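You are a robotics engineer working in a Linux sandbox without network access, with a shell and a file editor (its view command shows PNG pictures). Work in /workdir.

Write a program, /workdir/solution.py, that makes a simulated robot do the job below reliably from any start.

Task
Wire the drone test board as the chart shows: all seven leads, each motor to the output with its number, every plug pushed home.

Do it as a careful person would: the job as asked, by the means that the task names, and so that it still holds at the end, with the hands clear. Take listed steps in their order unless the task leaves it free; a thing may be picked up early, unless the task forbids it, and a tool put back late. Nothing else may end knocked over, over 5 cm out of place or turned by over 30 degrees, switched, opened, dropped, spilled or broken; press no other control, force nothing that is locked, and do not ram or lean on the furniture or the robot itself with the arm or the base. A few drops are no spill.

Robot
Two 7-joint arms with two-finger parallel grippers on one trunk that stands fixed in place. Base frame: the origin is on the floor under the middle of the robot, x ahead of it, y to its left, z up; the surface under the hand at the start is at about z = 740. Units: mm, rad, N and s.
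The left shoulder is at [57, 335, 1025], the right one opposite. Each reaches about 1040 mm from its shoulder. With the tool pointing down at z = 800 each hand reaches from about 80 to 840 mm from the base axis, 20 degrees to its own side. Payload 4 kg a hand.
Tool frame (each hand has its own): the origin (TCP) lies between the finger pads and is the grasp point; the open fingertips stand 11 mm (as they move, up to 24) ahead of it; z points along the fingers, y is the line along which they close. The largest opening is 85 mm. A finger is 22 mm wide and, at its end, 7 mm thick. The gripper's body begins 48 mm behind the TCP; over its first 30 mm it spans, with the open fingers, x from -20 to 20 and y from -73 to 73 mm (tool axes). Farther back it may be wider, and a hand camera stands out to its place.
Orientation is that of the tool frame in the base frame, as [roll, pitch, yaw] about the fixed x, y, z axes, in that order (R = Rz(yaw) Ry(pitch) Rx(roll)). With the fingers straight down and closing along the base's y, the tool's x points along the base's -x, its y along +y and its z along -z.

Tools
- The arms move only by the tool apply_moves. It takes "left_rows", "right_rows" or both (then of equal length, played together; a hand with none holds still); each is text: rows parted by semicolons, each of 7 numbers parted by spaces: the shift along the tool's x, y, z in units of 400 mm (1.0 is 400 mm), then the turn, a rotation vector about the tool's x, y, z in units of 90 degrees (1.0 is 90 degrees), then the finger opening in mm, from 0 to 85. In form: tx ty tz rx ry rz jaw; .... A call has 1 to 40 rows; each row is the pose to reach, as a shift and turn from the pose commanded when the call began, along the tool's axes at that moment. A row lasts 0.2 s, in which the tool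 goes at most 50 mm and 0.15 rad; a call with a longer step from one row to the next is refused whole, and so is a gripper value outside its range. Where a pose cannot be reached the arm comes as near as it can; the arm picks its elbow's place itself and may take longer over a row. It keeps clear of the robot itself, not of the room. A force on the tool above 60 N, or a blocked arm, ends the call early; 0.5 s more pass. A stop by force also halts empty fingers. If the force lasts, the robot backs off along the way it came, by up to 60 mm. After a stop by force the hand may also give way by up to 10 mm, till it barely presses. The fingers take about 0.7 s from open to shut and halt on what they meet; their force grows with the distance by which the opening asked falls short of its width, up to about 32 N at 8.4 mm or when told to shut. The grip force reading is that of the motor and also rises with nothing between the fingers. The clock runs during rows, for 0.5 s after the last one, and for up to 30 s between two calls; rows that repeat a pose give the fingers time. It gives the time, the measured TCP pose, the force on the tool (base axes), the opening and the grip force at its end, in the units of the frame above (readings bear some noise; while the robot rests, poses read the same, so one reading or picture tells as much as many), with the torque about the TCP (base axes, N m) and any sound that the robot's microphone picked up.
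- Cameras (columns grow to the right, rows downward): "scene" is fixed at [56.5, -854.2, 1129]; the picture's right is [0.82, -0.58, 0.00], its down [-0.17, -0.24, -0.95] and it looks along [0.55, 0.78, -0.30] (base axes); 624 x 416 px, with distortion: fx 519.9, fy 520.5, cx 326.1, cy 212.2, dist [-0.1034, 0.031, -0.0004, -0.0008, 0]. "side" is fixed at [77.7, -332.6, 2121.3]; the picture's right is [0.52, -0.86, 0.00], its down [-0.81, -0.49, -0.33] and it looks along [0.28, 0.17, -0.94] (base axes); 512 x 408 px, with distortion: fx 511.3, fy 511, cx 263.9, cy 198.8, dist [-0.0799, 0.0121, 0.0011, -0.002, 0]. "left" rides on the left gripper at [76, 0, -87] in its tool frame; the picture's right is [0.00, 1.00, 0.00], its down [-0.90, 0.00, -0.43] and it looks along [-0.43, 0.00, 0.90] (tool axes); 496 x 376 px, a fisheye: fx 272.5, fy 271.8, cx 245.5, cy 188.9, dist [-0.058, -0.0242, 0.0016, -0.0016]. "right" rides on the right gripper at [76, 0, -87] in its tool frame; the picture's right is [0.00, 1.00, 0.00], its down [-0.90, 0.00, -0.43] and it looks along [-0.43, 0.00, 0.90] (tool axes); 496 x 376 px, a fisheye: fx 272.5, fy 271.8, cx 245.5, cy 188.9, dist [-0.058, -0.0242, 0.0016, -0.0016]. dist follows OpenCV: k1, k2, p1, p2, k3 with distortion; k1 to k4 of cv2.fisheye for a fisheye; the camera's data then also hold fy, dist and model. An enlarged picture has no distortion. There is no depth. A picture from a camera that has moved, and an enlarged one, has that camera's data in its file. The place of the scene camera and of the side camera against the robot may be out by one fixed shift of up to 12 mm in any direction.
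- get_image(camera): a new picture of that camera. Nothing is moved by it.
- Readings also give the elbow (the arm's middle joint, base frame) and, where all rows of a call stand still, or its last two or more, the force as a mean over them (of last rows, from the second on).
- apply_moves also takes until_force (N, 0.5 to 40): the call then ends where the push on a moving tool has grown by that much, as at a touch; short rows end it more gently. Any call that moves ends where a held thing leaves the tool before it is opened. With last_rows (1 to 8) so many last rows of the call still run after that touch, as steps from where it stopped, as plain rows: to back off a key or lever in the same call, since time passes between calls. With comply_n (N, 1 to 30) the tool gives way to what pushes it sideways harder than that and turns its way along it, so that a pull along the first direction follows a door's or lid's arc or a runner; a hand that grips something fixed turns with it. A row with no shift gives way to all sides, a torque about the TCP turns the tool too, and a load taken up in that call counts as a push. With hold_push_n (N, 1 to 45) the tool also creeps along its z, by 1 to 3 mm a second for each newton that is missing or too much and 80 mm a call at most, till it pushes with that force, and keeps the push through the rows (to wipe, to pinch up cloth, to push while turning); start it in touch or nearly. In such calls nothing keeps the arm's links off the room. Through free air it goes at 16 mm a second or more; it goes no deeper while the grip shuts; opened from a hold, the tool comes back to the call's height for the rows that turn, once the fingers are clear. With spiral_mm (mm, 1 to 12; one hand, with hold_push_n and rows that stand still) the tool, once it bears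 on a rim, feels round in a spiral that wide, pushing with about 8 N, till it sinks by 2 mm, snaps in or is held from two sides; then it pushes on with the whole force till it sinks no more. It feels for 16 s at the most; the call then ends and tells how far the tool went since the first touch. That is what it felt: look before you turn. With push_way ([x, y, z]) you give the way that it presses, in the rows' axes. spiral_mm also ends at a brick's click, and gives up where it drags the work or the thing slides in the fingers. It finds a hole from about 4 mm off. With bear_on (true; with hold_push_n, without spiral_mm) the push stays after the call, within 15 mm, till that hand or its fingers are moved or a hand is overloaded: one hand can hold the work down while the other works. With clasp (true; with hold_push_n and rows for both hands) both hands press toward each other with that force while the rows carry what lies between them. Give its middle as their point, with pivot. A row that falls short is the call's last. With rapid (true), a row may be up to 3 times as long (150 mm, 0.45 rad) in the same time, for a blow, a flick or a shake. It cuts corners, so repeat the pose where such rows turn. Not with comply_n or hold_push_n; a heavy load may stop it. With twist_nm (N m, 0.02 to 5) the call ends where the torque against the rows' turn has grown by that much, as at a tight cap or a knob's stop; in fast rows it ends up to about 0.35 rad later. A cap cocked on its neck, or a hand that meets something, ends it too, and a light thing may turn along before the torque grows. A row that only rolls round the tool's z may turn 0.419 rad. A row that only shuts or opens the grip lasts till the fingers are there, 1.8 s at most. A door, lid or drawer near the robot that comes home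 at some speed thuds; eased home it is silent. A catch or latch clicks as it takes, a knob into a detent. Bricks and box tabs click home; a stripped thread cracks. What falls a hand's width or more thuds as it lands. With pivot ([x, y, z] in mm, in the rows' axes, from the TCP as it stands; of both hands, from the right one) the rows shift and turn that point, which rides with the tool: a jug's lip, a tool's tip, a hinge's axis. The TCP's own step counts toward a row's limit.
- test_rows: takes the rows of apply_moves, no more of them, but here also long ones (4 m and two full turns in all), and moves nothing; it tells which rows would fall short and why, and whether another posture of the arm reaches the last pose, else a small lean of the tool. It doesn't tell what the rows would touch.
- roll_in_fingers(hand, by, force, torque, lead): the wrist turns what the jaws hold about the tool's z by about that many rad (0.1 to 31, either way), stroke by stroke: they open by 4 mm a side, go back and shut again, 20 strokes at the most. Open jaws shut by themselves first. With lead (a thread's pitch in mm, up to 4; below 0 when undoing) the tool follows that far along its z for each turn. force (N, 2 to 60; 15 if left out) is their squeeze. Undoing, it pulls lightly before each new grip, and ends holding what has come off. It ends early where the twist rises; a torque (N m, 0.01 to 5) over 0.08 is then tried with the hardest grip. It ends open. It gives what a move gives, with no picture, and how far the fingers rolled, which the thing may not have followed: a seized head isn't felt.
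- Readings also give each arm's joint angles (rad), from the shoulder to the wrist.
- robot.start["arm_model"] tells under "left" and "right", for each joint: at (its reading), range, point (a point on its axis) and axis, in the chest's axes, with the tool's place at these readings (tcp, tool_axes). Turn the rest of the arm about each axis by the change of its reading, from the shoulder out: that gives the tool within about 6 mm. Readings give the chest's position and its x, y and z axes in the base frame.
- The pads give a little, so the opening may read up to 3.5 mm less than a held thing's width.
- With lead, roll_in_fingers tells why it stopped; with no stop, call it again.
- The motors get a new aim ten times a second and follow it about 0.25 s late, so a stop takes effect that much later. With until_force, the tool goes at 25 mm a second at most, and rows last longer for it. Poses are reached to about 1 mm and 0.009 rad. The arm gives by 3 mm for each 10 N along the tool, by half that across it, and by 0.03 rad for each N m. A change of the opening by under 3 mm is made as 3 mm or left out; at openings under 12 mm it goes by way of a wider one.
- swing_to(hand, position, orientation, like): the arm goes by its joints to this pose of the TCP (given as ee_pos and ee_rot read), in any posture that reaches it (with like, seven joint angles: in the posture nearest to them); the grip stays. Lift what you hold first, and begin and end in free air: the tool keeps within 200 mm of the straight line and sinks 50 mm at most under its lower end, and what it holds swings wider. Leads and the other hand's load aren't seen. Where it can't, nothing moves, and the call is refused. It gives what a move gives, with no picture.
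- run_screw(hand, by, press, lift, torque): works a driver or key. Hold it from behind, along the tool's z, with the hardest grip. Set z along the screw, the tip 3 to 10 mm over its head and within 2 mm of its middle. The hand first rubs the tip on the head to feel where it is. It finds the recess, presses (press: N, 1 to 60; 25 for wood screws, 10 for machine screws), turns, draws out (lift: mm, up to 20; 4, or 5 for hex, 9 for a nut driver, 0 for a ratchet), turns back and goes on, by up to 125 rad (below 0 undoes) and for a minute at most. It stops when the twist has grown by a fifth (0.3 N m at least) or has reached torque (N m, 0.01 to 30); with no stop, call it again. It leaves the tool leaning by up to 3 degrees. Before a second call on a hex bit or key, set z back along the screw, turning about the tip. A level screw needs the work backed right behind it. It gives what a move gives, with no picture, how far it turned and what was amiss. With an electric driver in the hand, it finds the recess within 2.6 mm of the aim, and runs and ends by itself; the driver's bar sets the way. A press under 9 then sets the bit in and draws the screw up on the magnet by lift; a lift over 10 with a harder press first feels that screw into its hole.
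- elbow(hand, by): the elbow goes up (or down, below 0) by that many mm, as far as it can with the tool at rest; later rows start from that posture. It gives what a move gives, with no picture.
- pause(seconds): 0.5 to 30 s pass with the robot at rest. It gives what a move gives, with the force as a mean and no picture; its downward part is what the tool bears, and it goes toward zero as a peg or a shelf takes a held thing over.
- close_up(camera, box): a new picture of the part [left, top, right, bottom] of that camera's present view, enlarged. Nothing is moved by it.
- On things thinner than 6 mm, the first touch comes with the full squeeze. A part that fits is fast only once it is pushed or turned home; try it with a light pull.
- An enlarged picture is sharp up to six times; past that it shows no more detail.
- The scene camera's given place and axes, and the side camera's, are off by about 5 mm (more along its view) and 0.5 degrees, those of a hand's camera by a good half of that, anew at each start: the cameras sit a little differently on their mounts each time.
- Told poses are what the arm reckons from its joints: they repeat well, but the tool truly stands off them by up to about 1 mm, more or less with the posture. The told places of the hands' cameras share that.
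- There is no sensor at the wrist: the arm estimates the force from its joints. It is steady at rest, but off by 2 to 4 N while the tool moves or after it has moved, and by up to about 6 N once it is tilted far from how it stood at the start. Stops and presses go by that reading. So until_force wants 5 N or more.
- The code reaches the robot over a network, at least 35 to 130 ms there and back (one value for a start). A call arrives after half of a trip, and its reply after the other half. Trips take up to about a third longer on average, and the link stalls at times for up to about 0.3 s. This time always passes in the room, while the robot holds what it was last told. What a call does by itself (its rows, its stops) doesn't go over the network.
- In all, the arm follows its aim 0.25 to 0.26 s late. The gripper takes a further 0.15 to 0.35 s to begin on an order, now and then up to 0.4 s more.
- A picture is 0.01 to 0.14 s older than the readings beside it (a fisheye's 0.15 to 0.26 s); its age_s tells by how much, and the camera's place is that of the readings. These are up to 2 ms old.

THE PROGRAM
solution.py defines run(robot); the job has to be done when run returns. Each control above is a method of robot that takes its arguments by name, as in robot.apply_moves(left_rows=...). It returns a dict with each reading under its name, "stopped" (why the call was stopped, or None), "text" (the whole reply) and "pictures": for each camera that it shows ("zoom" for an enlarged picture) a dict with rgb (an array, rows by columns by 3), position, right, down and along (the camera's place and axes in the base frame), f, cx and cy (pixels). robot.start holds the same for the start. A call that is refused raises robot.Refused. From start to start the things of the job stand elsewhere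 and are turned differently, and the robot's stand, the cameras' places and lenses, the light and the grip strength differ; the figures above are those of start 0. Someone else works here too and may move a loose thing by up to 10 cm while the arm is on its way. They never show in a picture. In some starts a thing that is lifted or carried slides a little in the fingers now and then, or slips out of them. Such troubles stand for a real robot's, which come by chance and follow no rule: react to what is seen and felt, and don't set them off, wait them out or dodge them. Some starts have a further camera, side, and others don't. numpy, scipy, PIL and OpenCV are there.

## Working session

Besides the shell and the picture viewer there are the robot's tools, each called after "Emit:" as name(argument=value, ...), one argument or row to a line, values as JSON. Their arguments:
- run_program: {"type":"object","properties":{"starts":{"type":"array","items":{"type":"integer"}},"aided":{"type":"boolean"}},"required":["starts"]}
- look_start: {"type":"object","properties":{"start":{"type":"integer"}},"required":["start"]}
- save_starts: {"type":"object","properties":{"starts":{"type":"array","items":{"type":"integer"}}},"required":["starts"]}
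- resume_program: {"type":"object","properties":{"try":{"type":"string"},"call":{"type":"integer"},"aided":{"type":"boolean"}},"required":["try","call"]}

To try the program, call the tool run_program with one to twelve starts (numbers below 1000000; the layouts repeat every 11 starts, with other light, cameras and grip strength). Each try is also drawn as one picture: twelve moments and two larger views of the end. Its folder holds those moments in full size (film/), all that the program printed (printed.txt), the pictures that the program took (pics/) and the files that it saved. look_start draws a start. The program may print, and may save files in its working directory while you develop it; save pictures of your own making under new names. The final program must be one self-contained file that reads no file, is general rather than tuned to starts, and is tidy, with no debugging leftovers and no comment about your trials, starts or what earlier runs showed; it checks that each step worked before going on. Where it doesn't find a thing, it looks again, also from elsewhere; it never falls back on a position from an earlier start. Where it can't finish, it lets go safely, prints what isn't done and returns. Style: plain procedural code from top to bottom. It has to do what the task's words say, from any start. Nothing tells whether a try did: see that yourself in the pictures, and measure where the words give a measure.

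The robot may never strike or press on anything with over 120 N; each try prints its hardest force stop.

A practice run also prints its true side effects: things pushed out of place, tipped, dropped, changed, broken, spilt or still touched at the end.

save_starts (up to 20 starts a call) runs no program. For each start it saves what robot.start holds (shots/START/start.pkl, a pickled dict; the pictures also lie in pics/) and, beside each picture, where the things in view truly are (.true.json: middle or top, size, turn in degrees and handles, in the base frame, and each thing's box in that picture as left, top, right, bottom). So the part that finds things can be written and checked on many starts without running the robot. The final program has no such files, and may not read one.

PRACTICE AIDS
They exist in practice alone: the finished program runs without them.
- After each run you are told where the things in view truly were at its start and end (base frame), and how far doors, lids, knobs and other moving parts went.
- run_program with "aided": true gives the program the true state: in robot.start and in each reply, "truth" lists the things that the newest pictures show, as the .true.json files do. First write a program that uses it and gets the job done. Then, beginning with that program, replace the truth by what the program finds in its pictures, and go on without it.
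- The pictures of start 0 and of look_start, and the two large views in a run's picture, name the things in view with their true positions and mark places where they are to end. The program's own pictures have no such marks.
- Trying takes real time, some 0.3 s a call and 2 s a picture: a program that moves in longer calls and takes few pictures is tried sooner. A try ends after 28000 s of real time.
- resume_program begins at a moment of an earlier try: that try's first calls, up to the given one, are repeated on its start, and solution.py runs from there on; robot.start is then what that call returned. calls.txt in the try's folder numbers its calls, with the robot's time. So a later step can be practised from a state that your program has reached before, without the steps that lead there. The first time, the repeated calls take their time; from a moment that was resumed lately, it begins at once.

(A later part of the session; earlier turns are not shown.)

```bash
cd /workdir && ls && wc -l src/* && cat build.sh && cat src/a_geom.py src/b_plug.py
```

```text
build.sh
dev
pics
runs
shots
solution.py
src
start0
v
  134 src/a_geom.py
  264 src/b_plug.py
   97 src/c_board.py
  218 src/d_robot.py
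  700 src/e_task.py
   58 src/z_debug.py
 1471 total
#!/bin/sh
cd /workdir; cat src/[a-e]_*.py "$@" src/z_debug.py > solution.py; python3 -c "import ast;ast.parse(open('/workdir/solution.py').read())"
"""Wires the drone test board: seven leads, each taken up with two hands and pushed home."""
import time
from contextlib import suppress
from types import SimpleNamespace

import cv2
import numpy as np
from scipy.ndimage import gaussian_filter1d, maximum_filter
from scipy.optimize import least_squares
from scipy.spatial.transform import Rotation

# ---------------------------------------------------------------- geometry

X, Y, Z = np.eye(3)
DOWN = np.diag([-1.0, 1.0, -1.0])


def unit(v):
    return v / np.maximum(np.linalg.norm(v, axis=-1, keepdims=True), 1e-9)


def turn(axis, degrees):
    return Rotation.from_rotvec(unit(np.asarray(axis, float)) * np.radians(degrees)).as_matrix()


def rotvec(matrix):
    return Rotation.from_matrix(matrix).as_rotvec()


def frame(place, axes=np.eye(3)):
    pose = np.eye(4)
    pose[:3, :3], pose[:3, 3] = axes, place
    return pose


def inverse(pose):
    return frame(-pose[:3, :3].T @ pose[:3, 3], pose[:3, :3].T)


def carry(pose, points):
    return np.asarray(points, float) @ pose[:3, :3].T + pose[:3, 3]


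def nudge(six):
    """The small pose given by a shift in mm and a rotation vector in degrees."""
    return frame(six[:3], Rotation.from_rotvec(np.radians(six[3:6])).as_matrix())


def shifted(pose, shift):
    return frame(pose[:3, 3] + shift, pose[:3, :3])


def apart(a, b):
    """Distance in mm and angle in degrees between two poses."""
    return (np.linalg.norm(a[:3, 3] - b[:3, 3]),
            np.degrees(np.linalg.norm(rotvec(a[:3, :3].T @ b[:3, :3]))))


def heading(v):
    return np.degrees(np.arctan2(v[1], v[0]))


def wrap(degrees):
    return (degrees + 180) % 360 - 180


# ---------------------------------------------------------------- pictures

def project(view, points, pose=None):
    """Pixels at which a view shows points of the base frame."""
    v = carry(inverse(view["pose"] if pose is None else pose), points)
    if view["dist"] is None:
        flat = v[..., :2] / np.maximum(v[..., 2:], 1.0)
    else:
        r = np.maximum(np.linalg.norm(v[..., :2], axis=-1, keepdims=True), 1e-9)
        angle = np.minimum(np.arctan2(r, v[..., 2:]), 1.5)
        bent = angle * (1 + sum(k * angle ** (2 * i + 2) for i, k in enumerate(view["dist"])))
        flat = v[..., :2] / r * bent
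    return flat * view["focal"] + view["middle"]


def as_view(picture, mount):
    told = frame(picture["position"], np.c_[picture["right"], picture["down"], picture["along"]])
    told[:3, :3] = Rotation.from_matrix(told[:3, :3]).as_matrix()
    return {"rgb": picture["rgb"].astype(np.float32), "told": told, "pose": told @ mount,
            "focal": np.array([picture["f"], picture.get("fy", picture["f"])]),
            "middle": np.array([picture["cx"], picture["cy"]]) - 0.5,
            "dist": picture["dist"] if picture.get("model") == "fisheye" else None}


def sample(image, pixels):
    pixels = pixels.astype(np.float32)
    return cv2.remap(image, pixels[..., 0], pixels[..., 1], cv2.INTER_LINEAR, borderMode=cv2.BORDER_REPLICATE)


def in_picture(view, pixels, margin=0):
    size = np.array(view["rgb"].shape[1::-1])
    return np.all((pixels >= margin) & (pixels <= size - 1 - margin), axis=-1)


def find_edges(view, pixels, normals, reach):
    """The strongest colour step near each pixel along its normal: its place and its strength."""
    step = max(0.5, reach / 16)
    along = np.arange(-reach - 3 * step, reach + 3.1 * step, step)
    lines = pixels[:, None] + along[:, None] * normals[:, None]
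    aside = (normals[:, ::-1] * [1, -1])[:, None] * max(1.0, step)
    profile = sum(sample(view["rgb"], lines + k * aside) for k in (-1, 0, 1)) / 3
    slope = np.linalg.norm(gaussian_filter1d(profile, 1.5, axis=1, order=1), axis=2)
    peaks = (slope[:, 1:-1] >= slope[:, :-2]) & (slope[:, 1:-1] > slope[:, 2:]) & (abs(along[1:-1]) <= reach)
    merit = peaks * np.sqrt(slope[:, 1:-1]) * np.exp(-0.8 * (along[1:-1] / reach) ** 2)
    best, rows = merit.argmax(axis=1) + 1, np.arange(len(pixels))
    before, top, after = (slope[rows, best + k] for k in (-1, 0, 1))
    offset = along[best] + step * 0.5 * (before - after) / np.minimum(before - 2 * top + after, -1e-6)
    strength = top * 4 * peaks[rows, best - 1] * in_picture(view, pixels, reach + 2)
    return pixels + np.clip(offset, -reach, reach)[:, None] * normals, strength


def edge_marks(view, points, tangents, reach):
    """For points on an outline: the edges found in the picture, their normals and weights."""
    pixels = project(view, points)
    way = unit(project(view, points + 0.2 * tangents) - pixels)
    normals = way[:, ::-1] * [1, -1]
    found, strength = find_edges(view, pixels, normals, reach)
    return found, normals, np.clip((strength - 6) / 20, 0, 1)


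def fit_to_edges(gaps, weights, values, spread, soft):
    """Values, held to zero by their spreads, that make the gaps to the edges small; wide gaps count little."""
    slopes = np.stack([gaps(values + step) - gaps(values - step) for step in 0.01 * np.eye(len(values))], axis=1) / 0.02
    idle = gaps(values) - slopes @ values
    for _ in range(12):
        pulls = slopes.T * weights / (1 + ((idle + slopes @ values) / soft) ** 2) / 0.25 ** 2
        values = np.linalg.solve(pulls @ slopes + np.diag(1 / spread ** 2), -pulls @ idle)
    return values

# ---------------------------------------------------------------- plugs
# A plug's frame lies in the middle of its body's front face: z along the pins, y along its width
# (toward the red band), x through its thickness. The fingers close along y. A plug that is taken
# "across", by its wide faces, counts as a kind of its own with x and y exchanged.

PLUGS = {
    "red": {"body": (11.0, 21.0, 28.0), "round": 1.5, "nose": 9.7, "cable": 4.6, "colours": ("yellow", "red")},
    "black": {"body": (11.0, 13.0, 28.0), "round": 2.5, "nose": 9.5, "cable": 3.6, "colours": ("black", "black")},
    "white": {"body": (10.0, 17.0, 28.0), "round": 1.5, "nose": 9.0, "cable": 4.0, "colours": ("white", "white")},
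    "blue": {"body": (11.9, 14.85, 25.9), "round": 1.5, "nose": 13.5, "cable": 4.6, "colours": ("blue", "blue")},
}
PLUGS["white across"] = dict(PLUGS["white"], body=(17.0, 10.0, 28.0))
PLUGS["blue across"] = dict(PLUGS["blue"], body=(14.85, 11.9, 25.9))


def is_across(kind):
    return kind.endswith("across")


def rod(y, *rings):
    """Corner points of a round part, from (z, radius) pairs."""
    a = np.arange(20) * np.pi / 10
    return np.vstack([np.c_[r * np.cos(a), y + r * np.sin(a), z + 0 * a] for z, r in rings])


def block(*rings):
    """Corner points of an angular part, from (z, thickness, width) triples."""
    return np.array([(i * t / 2, j * w / 2, z) for z, t, w in rings for i in (-1, 1) for j in (-1, 1)])


def rounded(thick, wide, long, radius):
    corners = block((-radius, thick - 2 * radius, wide - 2 * radius),
                    (radius - long, thick - 2 * radius, wide - 2 * radius))
    ways = unit(np.array([(i, j, k) for i in range(3) for j in range(3) for k in range(3)][1:], float))
    return np.vstack([c + radius * ways * np.sign(c + [0, 0, long / 2]) for c in corners])


def plug_parts(kind, cable=8.0):
    """The convex parts of a plug with a piece of its cable, as (name, corner points)."""
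    if is_across(kind):
        return [(name, corners[:, [1, 0, 2]]) for name, corners in plug_parts(kind.split()[0], cable)]
    plug = PLUGS[kind]
    long, nose, r = plug["body"][2], plug["nose"], plug["cable"] / 2
    noses = {
        "red": [rod(5.5, (0, 2.5), (nose - 2, 2.5), (nose, 1.4)), rod(-5.5, (0, 1.9), (nose - 2, 1.9), (nose, 1.0))],
        "black": [rod(0, (0, 2.75), (nose - 2, 2.75), (nose, 1.4))],
        "white": [block((0, 4.3, 12.1), (nose - 1.7, 4.3, 12.1), (nose, 2.4, 10.2))],
        "blue": [block((0, 7.9, 11.8), (nose - 2.3, 7.9, 11.8), (nose, 4.4, 9.4))],
    }[kind]
    return [("body", rounded(*plug["body"], plug["round"])), *(("nose", n) for n in noses),
            ("sleeve", rod(0, (-long, 4.3), (-long - 7.4, 3.2))),
            ("cable", rod(0, (-long - 7.4, r), (-long - 7.4 - cable, r)))]


def silhouettes(view, parts, pose):
    """The parts as a view shows them, the farthest first: name, outline in the plug and in pixels."""
    eye = carry(inverse(pose), view["pose"][:3, 3])
    shown = []
    for name, corners in sorted(parts, key=lambda part: tuple(
            -abs(eye[i] - np.clip(eye[i], part[1][:, i].min(), part[1][:, i].max())) for i in (2, 1))):
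        pixels = project(view, carry(pose, corners)).astype(np.float32)
        hull = cv2.convexHull(pixels, returnPoints=False)[:, 0]
        shown.append((name, corners[hull], pixels[hull]))
    return shown


def plug_outline(view, kind, pose, held=False):
    """Points, in the plug's frame, along its visible outlines, and their tangents; of a held plug,
    not those beside the finger pads."""
    shown = silhouettes(view, plug_parts(kind), pose)
    points, tangents = [], []
    for i, (name, corners, _) in enumerate(shown):
        if name == "cable":
            continue
        sides = np.roll(corners, -1, axis=0) - corners
        ends = np.r_[0, np.cumsum(np.linalg.norm(sides, axis=1))]
        places = np.arange(0.35, ends[-1], 0.7)
        side = np.searchsorted(ends, places) - 1
        ways = unit(sides[side])
        along = corners[side] + ways * (places - ends[side])[:, None]
        for point, way, pixel in zip(along, ways, project(view, carry(pose, along))):
            if held and name == "body" and point[2] < -6 and abs(point[1]) > PLUGS[kind]["body"][1] / 2 - 1.5:
                continue
            if all(cv2.pointPolygonTest(cover, tuple(pixel), True) < -2 for _, _, cover in shown[i + 1:]):
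                points.append(point)
                tangents.append(way)
    return np.array(points), np.array(tangents)


def ramp(values, low, high):
    return np.clip((values - low) / (high - low), 0, 1)


def tints(rgb):
    """Red against blue, green against both, and brightness, all as logarithms."""
    red, green, blue = np.moveaxis(np.log(rgb + 12), -1, 0)
    return np.stack([red - blue, green - (red + blue) / 2, (red + green + blue) / 3], axis=-1)


def table_tints(rgb):
    """The tints of the light blue table top in a picture, or None if it hardly shows."""
    t = tints(rgb[::3, ::3]).reshape(-1, 3)
    t = t[(t[:, 0] < -0.09) & (t[:, 0] > -0.8) & (abs(t[:, 1]) < 0.13) & (t[:, 2] > 4.3)]
    if len(t) < 0.04 * rgb[::3, ::3, 0].size:
        return None
    return np.median(t[t[:, 2] >= np.percentile(t[:, 2], 40)], axis=0)


def colour_maps(rgb, table):
    """How much each pixel looks like each colour, from 0 to 1."""
    table = np.array([-0.3, 0.03, 5.2]) if table is None else table
    warm, green, bright = np.moveaxis(tints(rgb) - table, -1, 0)
    grey = max(-table[0], 0.16)
    neutral = ramp(warm / grey, 0.3, 0.7) * ramp(warm - grey, 0.45, 0.3)
    return {
        "yellow": ramp(warm - grey, 0.25, 0.55) * ramp(green, 0.02, 0.1),
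        "red": ramp(warm - grey, 0.2, 0.5) * ramp(green, -0.05, -0.15),
        "blue": ramp(warm, -0.2, -0.45) * ramp(green, 0.12, 0.04),
        "black": np.maximum(ramp(bright, -0.7, -1.0) * ramp(abs(warm - 0.8 * grey), 0.5, 0.3),
                            ramp(bright, -0.25, -0.5) * neutral),
        "white": ramp(bright, -0.9, -0.6) * neutral,
        "table": ramp(warm / grey, 0.7, 0.3) * ramp(warm, -0.45, -0.25) * ramp(bright, -1.0, -0.7),
    }


def search_plug(view, kind, poses, normal, radius, scale, cable=12.0, count=None):
    """Slides a plug, in each of some poses, over the plane through them. Gives (score, pose) pairs:
    the best place for each pose, or with `count` so many best places of all."""
    eye, centre = view["pose"][:3, 3], middle(poses[0])
    normal = unit(normal) * np.sign(normal @ (centre - eye))
    first = unit(np.cross(normal, Y if abs(normal[1]) < 0.7 else X))
    axes = np.c_[first, np.cross(normal, first), normal]
    local = axes.T @ (centre - eye)
    flat = {"pose": frame(eye, axes), "focal": scale * local[2], "middle": -scale * local[:2], "dist": None}
    parts = plug_parts(kind, cable)
    shapes = [silhouettes(flat, parts, pose) for pose in poses]
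    half = int(max(abs(pixels).max() for shape in shapes for _, _, pixels in shape) + 5 * scale)
    span = half + int(radius * scale)
    steps = np.arange(-span, span + 1) / scale
    pixels = project(view, centre + steps[None, :, None] * axes[:, 0] + steps[:, None, None] * axes[:, 1])
    maps = colour_maps(sample(view["rgb"], pixels), table_tints(view["rgb"]))
    body_map, cable_map = ((maps[c] * in_picture(view, pixels)).astype(np.float32) for c in PLUGS[kind]["colours"])
    if kind == "red":
        body_map = np.maximum(body_map, 0.5 * cable_map)
    rim_map = np.float32(np.maximum(body_map, 0.5 * (1 - maps["table"])))
    scores = []
    for shape in shapes:
        label = np.zeros((2 * half + 1, 2 * half + 1), np.uint8)
        for name, _, outline in shape:
            cv2.fillConvexPoly(label, np.round((outline + half) * 16).astype(np.int32),
                               {"body": 1, "cable": 2, "sleeve": 3 if kind == "red" else 1, "nose": 3}[name], shift=4)
        gap = cv2.distanceTransform((label == 0).astype(np.uint8), cv2.DIST_L2, 3) / scale
        around = (gap > 1.5 / scale) & (gap < 5)
        by_cord = cv2.dilate((label == 2).astype(np.uint8), np.ones((int(9 * scale),) * 2)) > 0
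        body, rim, cord, cord_rim = (
            cv2.matchTemplate(colour, np.float32(mask / max(mask.sum(), 1)), cv2.TM_CCORR) for colour, mask in
            ((body_map, label == 1), (rim_map, around), (cable_map, label == 2), (cable_map, around & by_cord)))
        scores.append(body ** 2 * (1 - rim) ** 2 * (0.55 + 0.45 * (cord - cord_rim)))
    if count is None:
        peaks = [(i, *np.unravel_index(score.argmax(), score.shape)) for i, score in enumerate(scores)]
    else:
        best, which = np.max(scores, axis=0), np.argmax(scores, axis=0)
        rows, columns = np.nonzero(best == maximum_filter(best, int(15 * scale)))
        peaks = [(which[rows[i], columns[i]], rows[i], columns[i]) for i in np.argsort(-best[rows, columns])[:count]]
    return [(float(scores[i][row, column]), shifted(poses[i], axes[:, :2] @ (np.array([column, row]) - span + half) / scale))
            for i, row, column in peaks]


def fit_plug(views, kind, start, expected, spread, reaches=(2.0, 1.5, 1.0, 0.6, 0.4), held=False):
    """Lays a plug's outline onto the edges in some views. `spread` tells how far, along and about its own
    axes, it may be from `expected`. Gives the pose and the share of the outline that met an edge."""
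    centre = frame([0, 0, -14])
    scales = [view["focal"][0] / np.linalg.norm(middle(start) - view["pose"][:3, 3]) for view in views]
    offset = inverse(expected @ centre) @ start @ centre
    values = np.r_[offset[:3, 3], np.degrees(rotvec(offset[:3, :3])), np.zeros(2 * len(views))]
    spread = np.r_[spread, np.full(2 * len(views), 0.25 if len(views) > 1 else 0.02)]

    def pose_of(values):
        return expected @ centre @ nudge(values) @ inverse(centre)

    def gaps(values):
        pose = pose_of(values)
        return np.concatenate([np.sum(((project(view, carry(pose, points)) - found) / scale + drift) * normals, axis=1)
                               for view, scale, drift, (points, found, normals, _) in
                               zip(views, scales, values[6:].reshape(-1, 2), marks)])

    for reach in reaches:
        pose, marks = pose_of(values), []
        for view, scale, drift in zip(views, scales, values[6:].reshape(-1, 2)):
            points, tangents = plug_outline(view, kind, pose, held)
            marks.append((points, *edge_marks(dict(view, middle=view["middle"] + drift * scale), carry(pose, points),
                                              tangents @ pose[:3, :3].T, max(2.0, reach * scale))))
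        weights = np.concatenate([mark[3] for mark in marks])
        values = fit_to_edges(gaps, weights, values, spread, reach / 4)
    return pose_of(values), float(np.mean((abs(gaps(values)) < 0.22) * np.minimum(2 * weights, 1)))


def search_held(view, kind, expected):
    """The pose near an expected one, slid between the pads, whose outline lies best on edges."""
    points, tangents = plug_outline(view, kind, expected, held=True)
    scale = view["focal"][0] / np.linalg.norm(middle(expected) - view["pose"][:3, 3])
    soft = cv2.GaussianBlur(16 * np.sqrt(view["rgb"]), (0, 0), 0.35 * scale)
    way = unit(project(view, carry(expected, points + 0.2 * tangents)) - project(view, carry(expected, points)))
    shifts = np.mgrid[0:1, -2.4:2.5:0.3, -13:13.1:0.3].reshape(3, -1).T
    pixels = project(view, carry(expected, points + shifts[:, None]))
    across, down = (sample(cv2.Sobel(soft, cv2.CV_32F, dx, 1 - dx) * scale / 8, pixels) for dx in (1, 0))
    over = np.sum((across * way[:, 1:] - down * way[:, :1]) ** 2, axis=2)
    along = np.sum((across * way[:, :1] + down * way[:, 1:]) ** 2, axis=2)
    scores = np.mean(np.tanh(np.sqrt(np.maximum(over - 2 * along, 0)) / 40), axis=1) - 0.006 * abs(shifts[:, 2])
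    return expected @ frame(shifts[scores.argmax()])


def crossing(views, points):
    """Where the rays from two views through a point each come closest to one another, and how far from them that is."""
    eyes = [view["pose"][:3, 3] for view in views]
    across = [np.eye(3) - np.outer(unit(point - eye), unit(point - eye)) for eye, point in zip(eyes, points)]
    place = np.linalg.solve(sum(across), sum(a @ eye for a, eye in zip(across, eyes)))
    return place, np.linalg.norm(across[0] @ (place - eyes[0]))


def spun(plug, degrees):
    """The same plug, turned about the upright through its middle."""
    return plug_at(middle(plug), turn(Z, degrees) @ plug[:3, :3])


def leaning(plug, tilts, rolls):
    """A hanging plug's poses when it is tilted by these angles, each in all directions, and rolled by those."""
    ways = [turn(turn(Z, way) @ X, tilt) for tilt in tilts for way in np.linspace(0, 360, 1 + tilt // 4, endpoint=False)]
    return [plug_at(middle(plug), way @ turn(Z, roll) @ plug[:3, :3]) for way in ways for roll in rolls]


def plug_in_views(views, kind, upright, tilts):
    """The pose of a plug that hangs near an upright one, from two views, and the share of its outline that fits."""
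    poses = leaning(upright, tilts, range(-60, 91, 30))
    pairs = sorted(zip(*(search_plug(view, kind, poses, Z, 20, 1.2, cable=8) for view in views)),
                   key=lambda pair: -pair[0][0] * pair[1][0])
    starts = [plug_at(crossing(views, [middle(a), middle(b)])[0], a[:3, :3]) for (_, a), (_, b) in pairs[:12]]
    return max((fit_plug(views, kind, start, start, [4, 4, 4, 10, 10, 15], (3, 2, 1.2, 0.6, 0.6)) for start in starts),
               key=lambda fit: fit[1])


def middle(plug):
    return carry(plug, [0, 0, -14])


def plug_at(place, axes):
    """The pose of a plug with these axes and the middle of its body at this place."""
    return frame(place, axes) @ frame([0, 0, 14])


def lying(kind, place, level, degrees, on_edge=False):
    """A plug that lies on a level, flat or on its narrow side, with its pins toward a heading."""
    axes = turn(Z, degrees) @ np.c_[Z, -Y, X] @ turn(Z, 90 * on_edge)
    return plug_at([place[0], place[1], level + PLUGS[kind]["body"][int(on_edge)] / 2], axes)


def band_side(view, plug):
    """Above 0 where a red lead's plug shows its band on the plug's +y side, below 0 on the other."""
    face = 5.5 * np.sign(carry(inverse(plug), view["pose"][:3, 3])[0])
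    along, across = np.meshgrid(np.linspace(-10, -3.5, 6), np.linspace(7, 9.5, 4))
    green = [np.median(tints(sample(view["rgb"], project(view, carry(
        plug, np.dstack([0 * along + face, side * across, along])))))[..., 1]) for side in (1, -1)]
    return green[1] - green[0]
```

```bash
cd /workdir && cat src/c_board.py src/d_robot.py src/z_debug.py
```

```text
# ---------------------------------------------------------------- the board
# The board's frame lies in the middle of the plane of its sockets, x away from the robot.

SOCKETS = {
    "MOTOR 1": ("red", 54, -128), "OUT 1": ("red", 54, -56), "OUT 3": ("red", 54, 56), "MOTOR 3": ("red", 54, 128),
    "OUT 4": ("red", 10, -56), "OUT 2": ("red", 10, 56), "MOTOR 4": ("red", -54, -128), "MOTOR 2": ("red", -54, 128),
    "hub 12 V": ("black", 32, 0), "computer 12 V": ("black", -52, 0),
    "USB": ("white", -52, -46), "CAMERA": ("white across", 2, -128),
    "LAN": ("blue", -52, 46), "SCANNER": ("blue across", 2, 128),
}
# The chart's connections, those far from the robot first so that no plug stands in a later one's way, and
# of each the inner end first. The camera and the scanner lie behind a motor's lead and are reached from the side.
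CHART = [("OUT 1", "MOTOR 1"), ("OUT 3", "MOTOR 3"), ("hub 12 V", "computer 12 V"),
         ("OUT 4", "MOTOR 4"), ("OUT 2", "MOTOR 2"), ("USB", "CAMERA"), ("LAN", "SCANNER")]
SOCKET_HEIGHT = 36.0
BOARD_HALF = np.array([88.0, 205.0])


def socket_pose(board, name):
    """The pose of a plug that is home in this socket."""
    kind, x, y = SOCKETS[name]
    return board @ frame([x, y, 0], turn(Z, -90 * np.sign(y) * is_across(kind)) @ DOWN)


def rectangle(half_x, low_y, high_y):
    corners = np.array([(-half_x, low_y, 0), (half_x, low_y, 0), (half_x, high_y, 0), (-half_x, high_y, 0)])
    sides = np.roll(corners, -1, axis=0) - corners
    return [(c + share * s, unit(s)) for c, s in zip(corners, sides) for share in np.linspace(0.15, 0.85, 7)]


def circle(y, radius):
    return [(np.array([radius * np.cos(a), y + radius * np.sin(a), 0]), np.array([-np.sin(a), np.cos(a), 0]))
            for a in np.arange(16) * np.pi / 8]


def socket_outlines(names):
    """Points and tangents, in the board's frame, of the outlines that these sockets show."""
    shapes = {"red": rectangle(7.1, -12.1, 18.1) + circle(5.5, 2.95) + circle(-5.5, 2.23), "black": circle(0, 3.12) * 2,
              "white": rectangle(2.78, -6.57, 6.57), "blue": rectangle(4.45, -6.45, 6.45)}
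    pairs = [(point + [x, y, 0], way) for kind, x, y in map(SOCKETS.get, names) for point, way in shapes[kind.split()[0]]]
    return np.array([p for p, _ in pairs]), np.array([w for _, w in pairs])


def search_board(view, level):
    """The board's rough pose, from the pattern of its eight yellow and red sockets, or None."""
    xs, ys = np.arange(330, 900, 1.0), np.arange(-450, 450, 1.0)
    pixels = project(view, np.dstack([*np.meshgrid(xs, ys, indexing="ij"), np.full((len(xs), len(ys)), level)]))
    maps = colour_maps(sample(view["rgb"], pixels), table_tints(view["rgb"]))
    marks = np.float32(np.maximum(maps["yellow"], maps["red"]) * in_picture(view, pixels))
    marks = cv2.morphologyEx(marks, cv2.MORPH_CLOSE, np.ones((8, 8)))
    blobs = np.clip(cv2.blur(marks, (31, 15)) - cv2.blur(marks, (45, 29)), 0, 1)
    pattern = np.array([(x, y + 3, 0) for kind, x, y in SOCKETS.values() if kind == "red"], float)
    best = (0.25, None)
    for degrees in np.arange(-25, 25.1, 1):
        cells = np.round(pattern @ turn(Z, degrees).T).astype(int)
        votes = np.mean([np.roll(blobs, -cell[:2], axis=(0, 1)) for cell in cells], axis=0)
        i, j = np.unravel_index(votes.argmax(), votes.shape)
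        if votes[i, j] > best[0]:
            best = (votes[i, j], frame([xs[i], ys[j], level], turn(Z, degrees)))
    return best[1]


def board_in_view(view, board, names, spread, reaches):
    """Lays socket outlines onto a view's edges: the board's pose as that view tells it, and the share that fits."""
    points, tangents = socket_outlines(names)
    centre = frame(points.mean(axis=0))
    scale = view["focal"][0] / np.linalg.norm(carry(board, points[0]) - view["pose"][:3, 3])

    def pose_of(six):
        return board @ centre @ nudge(six) @ inverse(centre)

    def gaps(six):
        return np.sum((project(view, carry(pose_of(six), points)) - found) * normals, axis=1) / scale

    six, warm = np.zeros(6), dict(view, rgb=np.repeat(view["rgb"][..., :1] - view["rgb"][..., 2:], 3, axis=2))
    for reach in reaches:
        pose = pose_of(six)
        found, normals, weights = edge_marks(view if reach < 2 else warm, carry(pose, points),
                                             tangents @ pose[:3, :3].T, max(1.5, reach * scale))
        six = fit_to_edges(gaps, weights, six, spread, reach / 3)
    return pose_of(six), float(np.mean((abs(gaps(six)) < max(0.25, 0.7 / scale)) * np.minimum(2 * weights, 1)))


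def solve_mounts(sights, board):
    """The board's pose and each hand camera's true seat, from (hand, told camera pose, board as seen) triples."""
    def misfit(values):
        guess = board @ nudge(np.r_[values[:3], 0, 0, values[3]])
        gaps = [values[4:] / np.tile([2.5] * 3 + [0.3] * 3, 2)]
        for hand, told, seen in sights:
            seat = nudge(values[4:10] if hand == "left" else values[10:])
            gap = inverse(guess) @ told @ seat @ inverse(told) @ seen
            gaps.append(np.r_[gap[:3, 3] / 0.5, np.degrees(rotvec(gap[:3, :3])) / 0.15])
        return np.concatenate(gaps)

    values = least_squares(misfit, np.zeros(16), loss="soft_l1", f_scale=2).x
    return board @ nudge(np.r_[values[:3], 0, 0, values[3]]), {"left": nudge(values[4:10]), "right": nudge(values[10:])}

# ---------------------------------------------------------------- the robot

HANDS = ("left", "right")
SIDE = {"left": 1, "right": -1}
OTHER = {"left": "right", "right": "left"}
ELBOW_OUT = [-0.72, 1.0, -1.75, 1.8, -2.1, -1.6, -1.05]
WRIST_TO_TCP = 309.5
ARM_REACH = 715.0


class Trouble(Exception):
    """A step did not work out."""


def read(rig, reading):
    """Keeps the newest reading, and the sounds that came with it."""
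    rig.reading = reading
    rig.sounds += " ".join(line for line in reading["text"].splitlines() if line.startswith("heard"))


def tool(rig, hand):
    return frame(rig.reading[hand + "_ee_pos"], Rotation.from_euler("xyz", rig.reading[hand + "_ee_rot"]).as_matrix())


def force(rig, hand):
    return np.array(rig.reading[hand + "_force"])


def opening(rig, hand):
    return rig.reading[hand + "_gripper_width"]


def joints(rig, hand):
    return rig.reading[hand + "_joint angles"]


def shoulder(hand):
    return np.array([60.0, SIDE[hand] * 335, 1025])


def rest_pose(hand):
    return frame([505, SIDE[hand] * 310, 965], DOWN)


def within_reach(hand, pose):
    """The pose, drawn in toward the shoulder if the arm would have to stretch out fully for it."""
    arm = carry(pose, [0, 0, -WRIST_TO_TCP]) - shoulder(hand)
    excess = np.linalg.norm(arm[:2]) - np.sqrt(max(ARM_REACH ** 2 - arm[2] ** 2, 0))
    return shifted(pose, -max(excess, 0) * unit(arm * [1, 1, 0]))


def between(a, b, share):
    spin = Rotation.from_rotvec(share * rotvec(a[:3, :3].T @ b[:3, :3])).as_matrix()
    return frame(a[:3, 3] + share * (b[:3, 3] - a[:3, 3]), a[:3, :3] @ spin)


def play(rig, starts, paths, **options):
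    """One call that takes each hand through its poses, counted from its pose in `starts`."""
    rows = {}
    for hand, poses in paths.items():
        steps = [inverse(starts[hand]) @ pose for pose in poses]
        rows[hand + "_rows"] = "; ".join(" ".join(
            f"{v:.6f}" for v in (*step[:3, 3] / 400, *rotvec(step[:3, :3]) / (np.pi / 2), rig.jaw[hand])) for step in steps)
    try:
        read(rig, rig.robot.apply_moves(**rows, **options))
    except rig.robot.Refused as refusal:
        raise Trouble(f"a move was refused: {refusal}")


def move(rig, goals, step=45.0, settle=1, ease=3, **options):
    """Takes hands together through their lists of poses, speeding up and slowing down over `ease` rows."""
    ways = {hand: [tool(rig, hand), *poses] for hand, poses in goals.items()}
    legs = np.max([[max(mm / step, degrees / 8, 1e-3) for mm, degrees in map(apart, way, way[1:])]
                   for way in ways.values()], axis=0)
    marks = np.r_[0, np.cumsum(legs)]
    speeds = np.convolve(np.ones(int(np.ceil(marks[-1]))), np.ones(ease))
    places = np.interp(np.cumsum(speeds) / speeds.sum() * marks[-1], marks, np.arange(len(marks)))
    places = np.r_[places, [len(legs)] * settle]
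    starts = np.minimum(places.astype(int), len(legs) - 1)
    poses = {hand: [way[0]] + [between(way[i], way[i + 1], place - i) for i, place in zip(starts, places)]
             for hand, way in ways.items()}
    first = 0
    while first < len(places):
        last = first + 1
        while last < min(len(places), first + 40) and all(apart(p[first], p[last + 1])[1] < 165 for p in poses.values()):
            last += 1
        play(rig, {hand: p[first] for hand, p in poses.items()},
             {hand: p[first + 1:last + 1] for hand, p in poses.items()}, **options)
        first = last
        if rig.reading["stopped"]:
            if options:
                return
            raise Trouble(rig.reading["stopped"])
    for hand, way in ways.items():
        mm, degrees = apart(tool(rig, hand), way[-1])
        if not options and (mm > 8 or degrees > 5):
            raise Trouble(f"the {hand} hand ended {mm:.0f} mm and {degrees:.0f} degrees short of its goal")


def set_jaw(rig, hand, width):
    rig.jaw[hand] = width
    play(rig, {hand: np.eye(4)}, {hand: [np.eye(4)]})
    return opening(rig, hand)


def wait(rig, seconds):
    read(rig, rig.robot.pause(seconds=seconds))


def elbow_circle(rig, hand):
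    """The elbow's place on its circle round the line from shoulder to wrist, upward and outward, and the circle's slope."""
    along = unit(carry(tool(rig, hand), [0, 0, -WRIST_TO_TCP]) - shoulder(hand))
    up = unit(Z - along * along[2])
    return (rig.reading[hand + "_elbow"] - shoulder(hand)) @ np.c_[up, SIDE[hand] * np.cross(up, along)], up[2]


def set_elbow(rig, hand, degrees=85.0):
    """Swings the elbow out to this angle from the upright, which keeps the wrist bent in all poses of the job."""
    elbow, slope = elbow_circle(rig, hand)
    if abs(heading(elbow) - degrees) > 12:
        rise = slope * (np.linalg.norm(elbow) * np.cos(np.radians(degrees)) - elbow[0])
        with suppress(rig.robot.Refused):
            read(rig, rig.robot.elbow(hand=hand, by=float(np.clip(rise, -300, 300))))


def in_posture(rig, hand):
    """Whether an arm has its elbow out and its wrist turned over and bent downward."""
    return joints(rig, hand)[4] < -0.8 and joints(rig, hand)[5] < 0 and heading(elbow_circle(rig, hand)[0]) > 25


def rolled(pose, degrees):
    """Two poses that lead through a roll of up to a full turn about the tool's own axis."""
    return [pose @ frame([0, 0, 0], turn(Z, share * degrees)) for share in (0.5, 1)]


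def unwind(rig, hand):
    """Rolls the wrist back toward the middle of its range, from where the shortest turn to any pose is free."""
    angle = np.degrees(joints(rig, hand)[6])
    excess = angle - np.clip(angle, -110, 70)
    if abs(excess) > 5:
        move(rig, {hand: rolled(tool(rig, hand), -SIDE[hand] * excess)}, settle=0)


def look(rig, hand, around=None, size=0.0):
    """A view from a hand's camera: the whole picture, or enlarged `size` mm to all sides of a point."""
    if around is None:
        return as_view(rig.robot.get_image(camera=hand)["pictures"][hand], rig.mount[hand])
    lens = rig.lens[hand]
    camera = tool(rig, hand) @ rig.seat[hand] @ rig.mount[hand]
    half = np.clip(size * lens["focal"][0] / np.linalg.norm(around - camera[:3, 3]), 42, 150)
    centre = np.clip(project(lens, around, camera), half, np.array(lens["rgb"].shape[1::-1]) - 1 - half)
    box = [int(v) for v in (*(centre - half), *(centre + half))]
    return as_view(rig.robot.close_up(camera=hand, box=box)["pictures"]["zoom"], rig.mount[hand])


def aimed_at(rig, hand, point, axes, distance):
    """The tool pose with these axes whose camera has a point a little above the middle of its picture."""
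    seat = rig.seat[hand]
    return frame(point - axes @ carry(seat, distance * unit(np.array([0, -0.15, 1]))), axes)


def take_posture(rig, hand):
    """Brings an empty arm to the posture that reaches all poses of the job."""
    for x, y, z in ((450, 280, 950), (500, 330, 1000), (430, 350, 1040), (540, 300, 960), (470, 400, 980)):
        if in_posture(rig, hand):
            return
        place = [x, SIDE[hand] * y, z]
        try:
            read(rig, rig.robot.swing_to(hand=hand, position=place, orientation=[np.pi, 0, np.pi], like=ELBOW_OUT))
        except rig.robot.Refused:
            with suppress(Trouble):
                move(rig, {hand: [frame(place, DOWN)]})
    if not in_posture(rig, hand):
        raise Trouble(f"the {hand} arm found no way to its working posture")


def withdraw(rig, hand):
    """Opens a hand a little, draws it back from whatever is between its fingers and takes it to its place of rest."""
    rig.grip[hand] = None
    if opening(rig, hand) < 34:
        set_jaw(rig, hand, 35)
    if apart(tool(rig, hand), rest_pose(hand))[0] > 10:
        back = within_reach(hand, tool(rig, hand) @ frame([0, 0, -60]))
        with suppress(Trouble):
            move(rig, {hand: [back, within_reach(hand, shifted(back, max(990 - back[2, 3], 0) * Z))]}, settle=0)
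    take_posture(rig, hand)
    unwind(rig, hand)
    move(rig, {hand: [rest_pose(hand)]}, settle=0)


def measure_board(rig):
    """Finds the board, and from three views of it with each hand how the hands' cameras truly sit."""
    for hand, x, y in (("right", 520, -120), ("left", 520, 100), ("right", 600, -250), ("left", 600, 250)):
        move(rig, {hand: [frame([x, y, 1010], DOWN)]})
        board = search_board(look(rig, hand), rig.table + SOCKET_HEIGHT)
        if board is not None:
            break
        move(rig, {hand: [rest_pose(hand)]})
    else:
        raise Trouble("the board is not to be seen")
    sights = []
    for hand in (hand, OTHER[hand]):
        for axes in (turn(Z, -SIDE[hand] * 70) @ DOWN, turn(Z, SIDE[hand] * 25) @ DOWN, DOWN @ turn(Y, -LEAN)):
            move(rig, {hand: [aimed_at(rig, hand, board[:3, 3], axes, 230)]}, settle=3)
            view = look(rig, hand)
            rough = search_board(view, board[2, 3])
            if rough is not None:
                seen, share = board_in_view(view, rough, SOCKETS, np.array([8, 8, 8, 1, 1, 3]), (4, 3, 2, 1.2, 1))
                note(rig, "sight", share=share)
                if share > 0.55:
                    sights.append((hand, view["told"], seen))
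        move(rig, {hand: [rest_pose(hand)]})
    if len(sights) < 3:
        raise Trouble("the board's sockets are not to be made out")
    rig.board, rig.mount = solve_mounts(sights, board)
    rig.table = rig.board[2, 3] - SOCKET_HEIGHT
    note(rig, "board", board=rig.board, left=rig.mount["left"], right=rig.mount["right"])

# ======== development hooks
import pickle, traceback
np.set_printoptions(precision=2, suppress=True, linewidth=200)
LOG = open("log.txt", "w", buffering=1); NOTE = [0]; CALLS = [0]; TRUTH = [[]]
def log(*a): print(*a, file=LOG)
def fmt(v):
    if isinstance(v, np.ndarray) and v.shape == (4, 4): return str(np.round(np.r_[v[:3, 3], np.degrees(rotvec(v[:3, :3]))], 1))
    return str(np.round(v, 2)) if isinstance(v, (float, np.floating, np.ndarray)) else str(v)
def note(rig, what, view=None, kind=None, pose=None, **kw):
    s = "t=%.1f c=%d %s " % (rig.reading["t"], CALLS[0], what)
    if view is not None:
        NOTE[0] += 1; name = "n%03d_%s" % (NOTE[0], what); s = name[:4] + " " + s + str(kind) + " "
        im = view["rgb"].astype(np.uint8)
        pickle.dump(dict(view=dict(view, rgb=cv2.imencode(".png", im)[1]), kind=kind, pose=pose, kw=kw, board=rig.board, seat=rig.seat, table=getattr(rig, "table", 740)), open(name + ".pkl", "wb"))
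        if pose is not None and kind in PLUGS:
            s += "at %s axis %s yaw %.0f " % (np.round(middle(pose), 1), pose[:3, 2], heading(pose[:3, 1]) - 90)
            T = [t for t in TRUTH[0] if "plug" in t["name"] and np.linalg.norm(t["centre"] - middle(pose)) < 14]
            if T: s += "TRUE %s tilt %s/%.0f " % (np.round(carry(inverse(pose), T[0]["centre"]) + [0, 0, 13], 1), T[0].get("tilt"), np.degrees(np.arccos(abs(pose[2, 2]))))
    log(s + " ".join("%s=%s" % (k, fmt(v)) for k, v in kw.items()))
def dbg_swivel(r, h):
    R = Rotation.from_euler("xyz", r[h + "_ee_rot"]).as_matrix(); s = np.array([60, SIDE[h] * 335, 1025.]); n = unit(np.array(r[h + "_ee_pos"]) - 309.5 * R[:, 2] - s)
    up = unit(Z - n * n[2]); e = np.array(r[h + "_elbow"]) - s
    return np.degrees(np.arctan2(e @ np.cross(up, n) * SIDE[h], e @ up))
FAULT = globals().get("FAULT", [])
class Spy:
    def __init__(s, robot): s.robot = robot; s.start = robot.start; s.Refused = robot.Refused
    def __getattr__(s, name):
        def call(**kw):
            if name == "apply_moves" and FAULT:
                hit = FAULT[0](kw)
                if hit:
                    h, k = hit; F = FAULT.pop(); log("INJECT", h, k)
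                    for g in HANDS:
                        if g + "_rows" in kw:
                            rows = kw[g + "_rows"].split(";")[:k + 3]
                            if g == h: rows = rows[:k] + [" ".join(r.split()[:6] + ["40"]) for r in rows[k:]]
                            kw[g + "_rows"] = ";".join(rows)
                    call(**kw); call(**{h + "_rows": "0 0 0 0 0 0 40"}); r = dict(call(**{h + "_rows": "0 0 0 0 0 0 0"})); r["stopped"] = "injected: the held thing left the tool"
                    FAULT.append(F); return r
            CALLS[0] += 1
            try: r = getattr(s.robot, name)(**kw)
            except s.Refused as e: log("  refused", name, e); raise
            if r.get("truth"): TRUTH[0] = r["truth"]
            if "left_ee_pos" in r:
                hs = [h for h in HANDS if h + "_rows" in kw or kw.get("hand") == h]
                o = {k: v for k, v in kw.items() if "rows" not in k and k not in ("push_way", "like", "orientation")}
                log("  c%d t=%.1f %s %s" % (CALLS[0], r["t"], name[:5], o or ""), " | ".join("%s %s q=%s sw=%.0f F=%s w=%.1f" % (h[0], np.round(r[h + "_ee_pos"], 1), np.round(r[h + "_joint angles"][3:], 1), dbg_swivel(r, h), r[h + "_force"], r[h + "_gripper_width"]) for h in hs))
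                for l in r["text"].split("\n"):
                    if l and not l.startswith(("t:", "left_", "right_", "chest", "left joints allow", "right joints allow", "truth")): log("     >>", l[:200])
            return r
        return call
real_run = run
def run(robot):
    t0 = time.time()
    try: real_run(Spy(robot))
    except Exception as e: log(traceback.format_exc()); print("FAILED", repr(e))
    log("real %.0f s" % (time.time() - t0))
```

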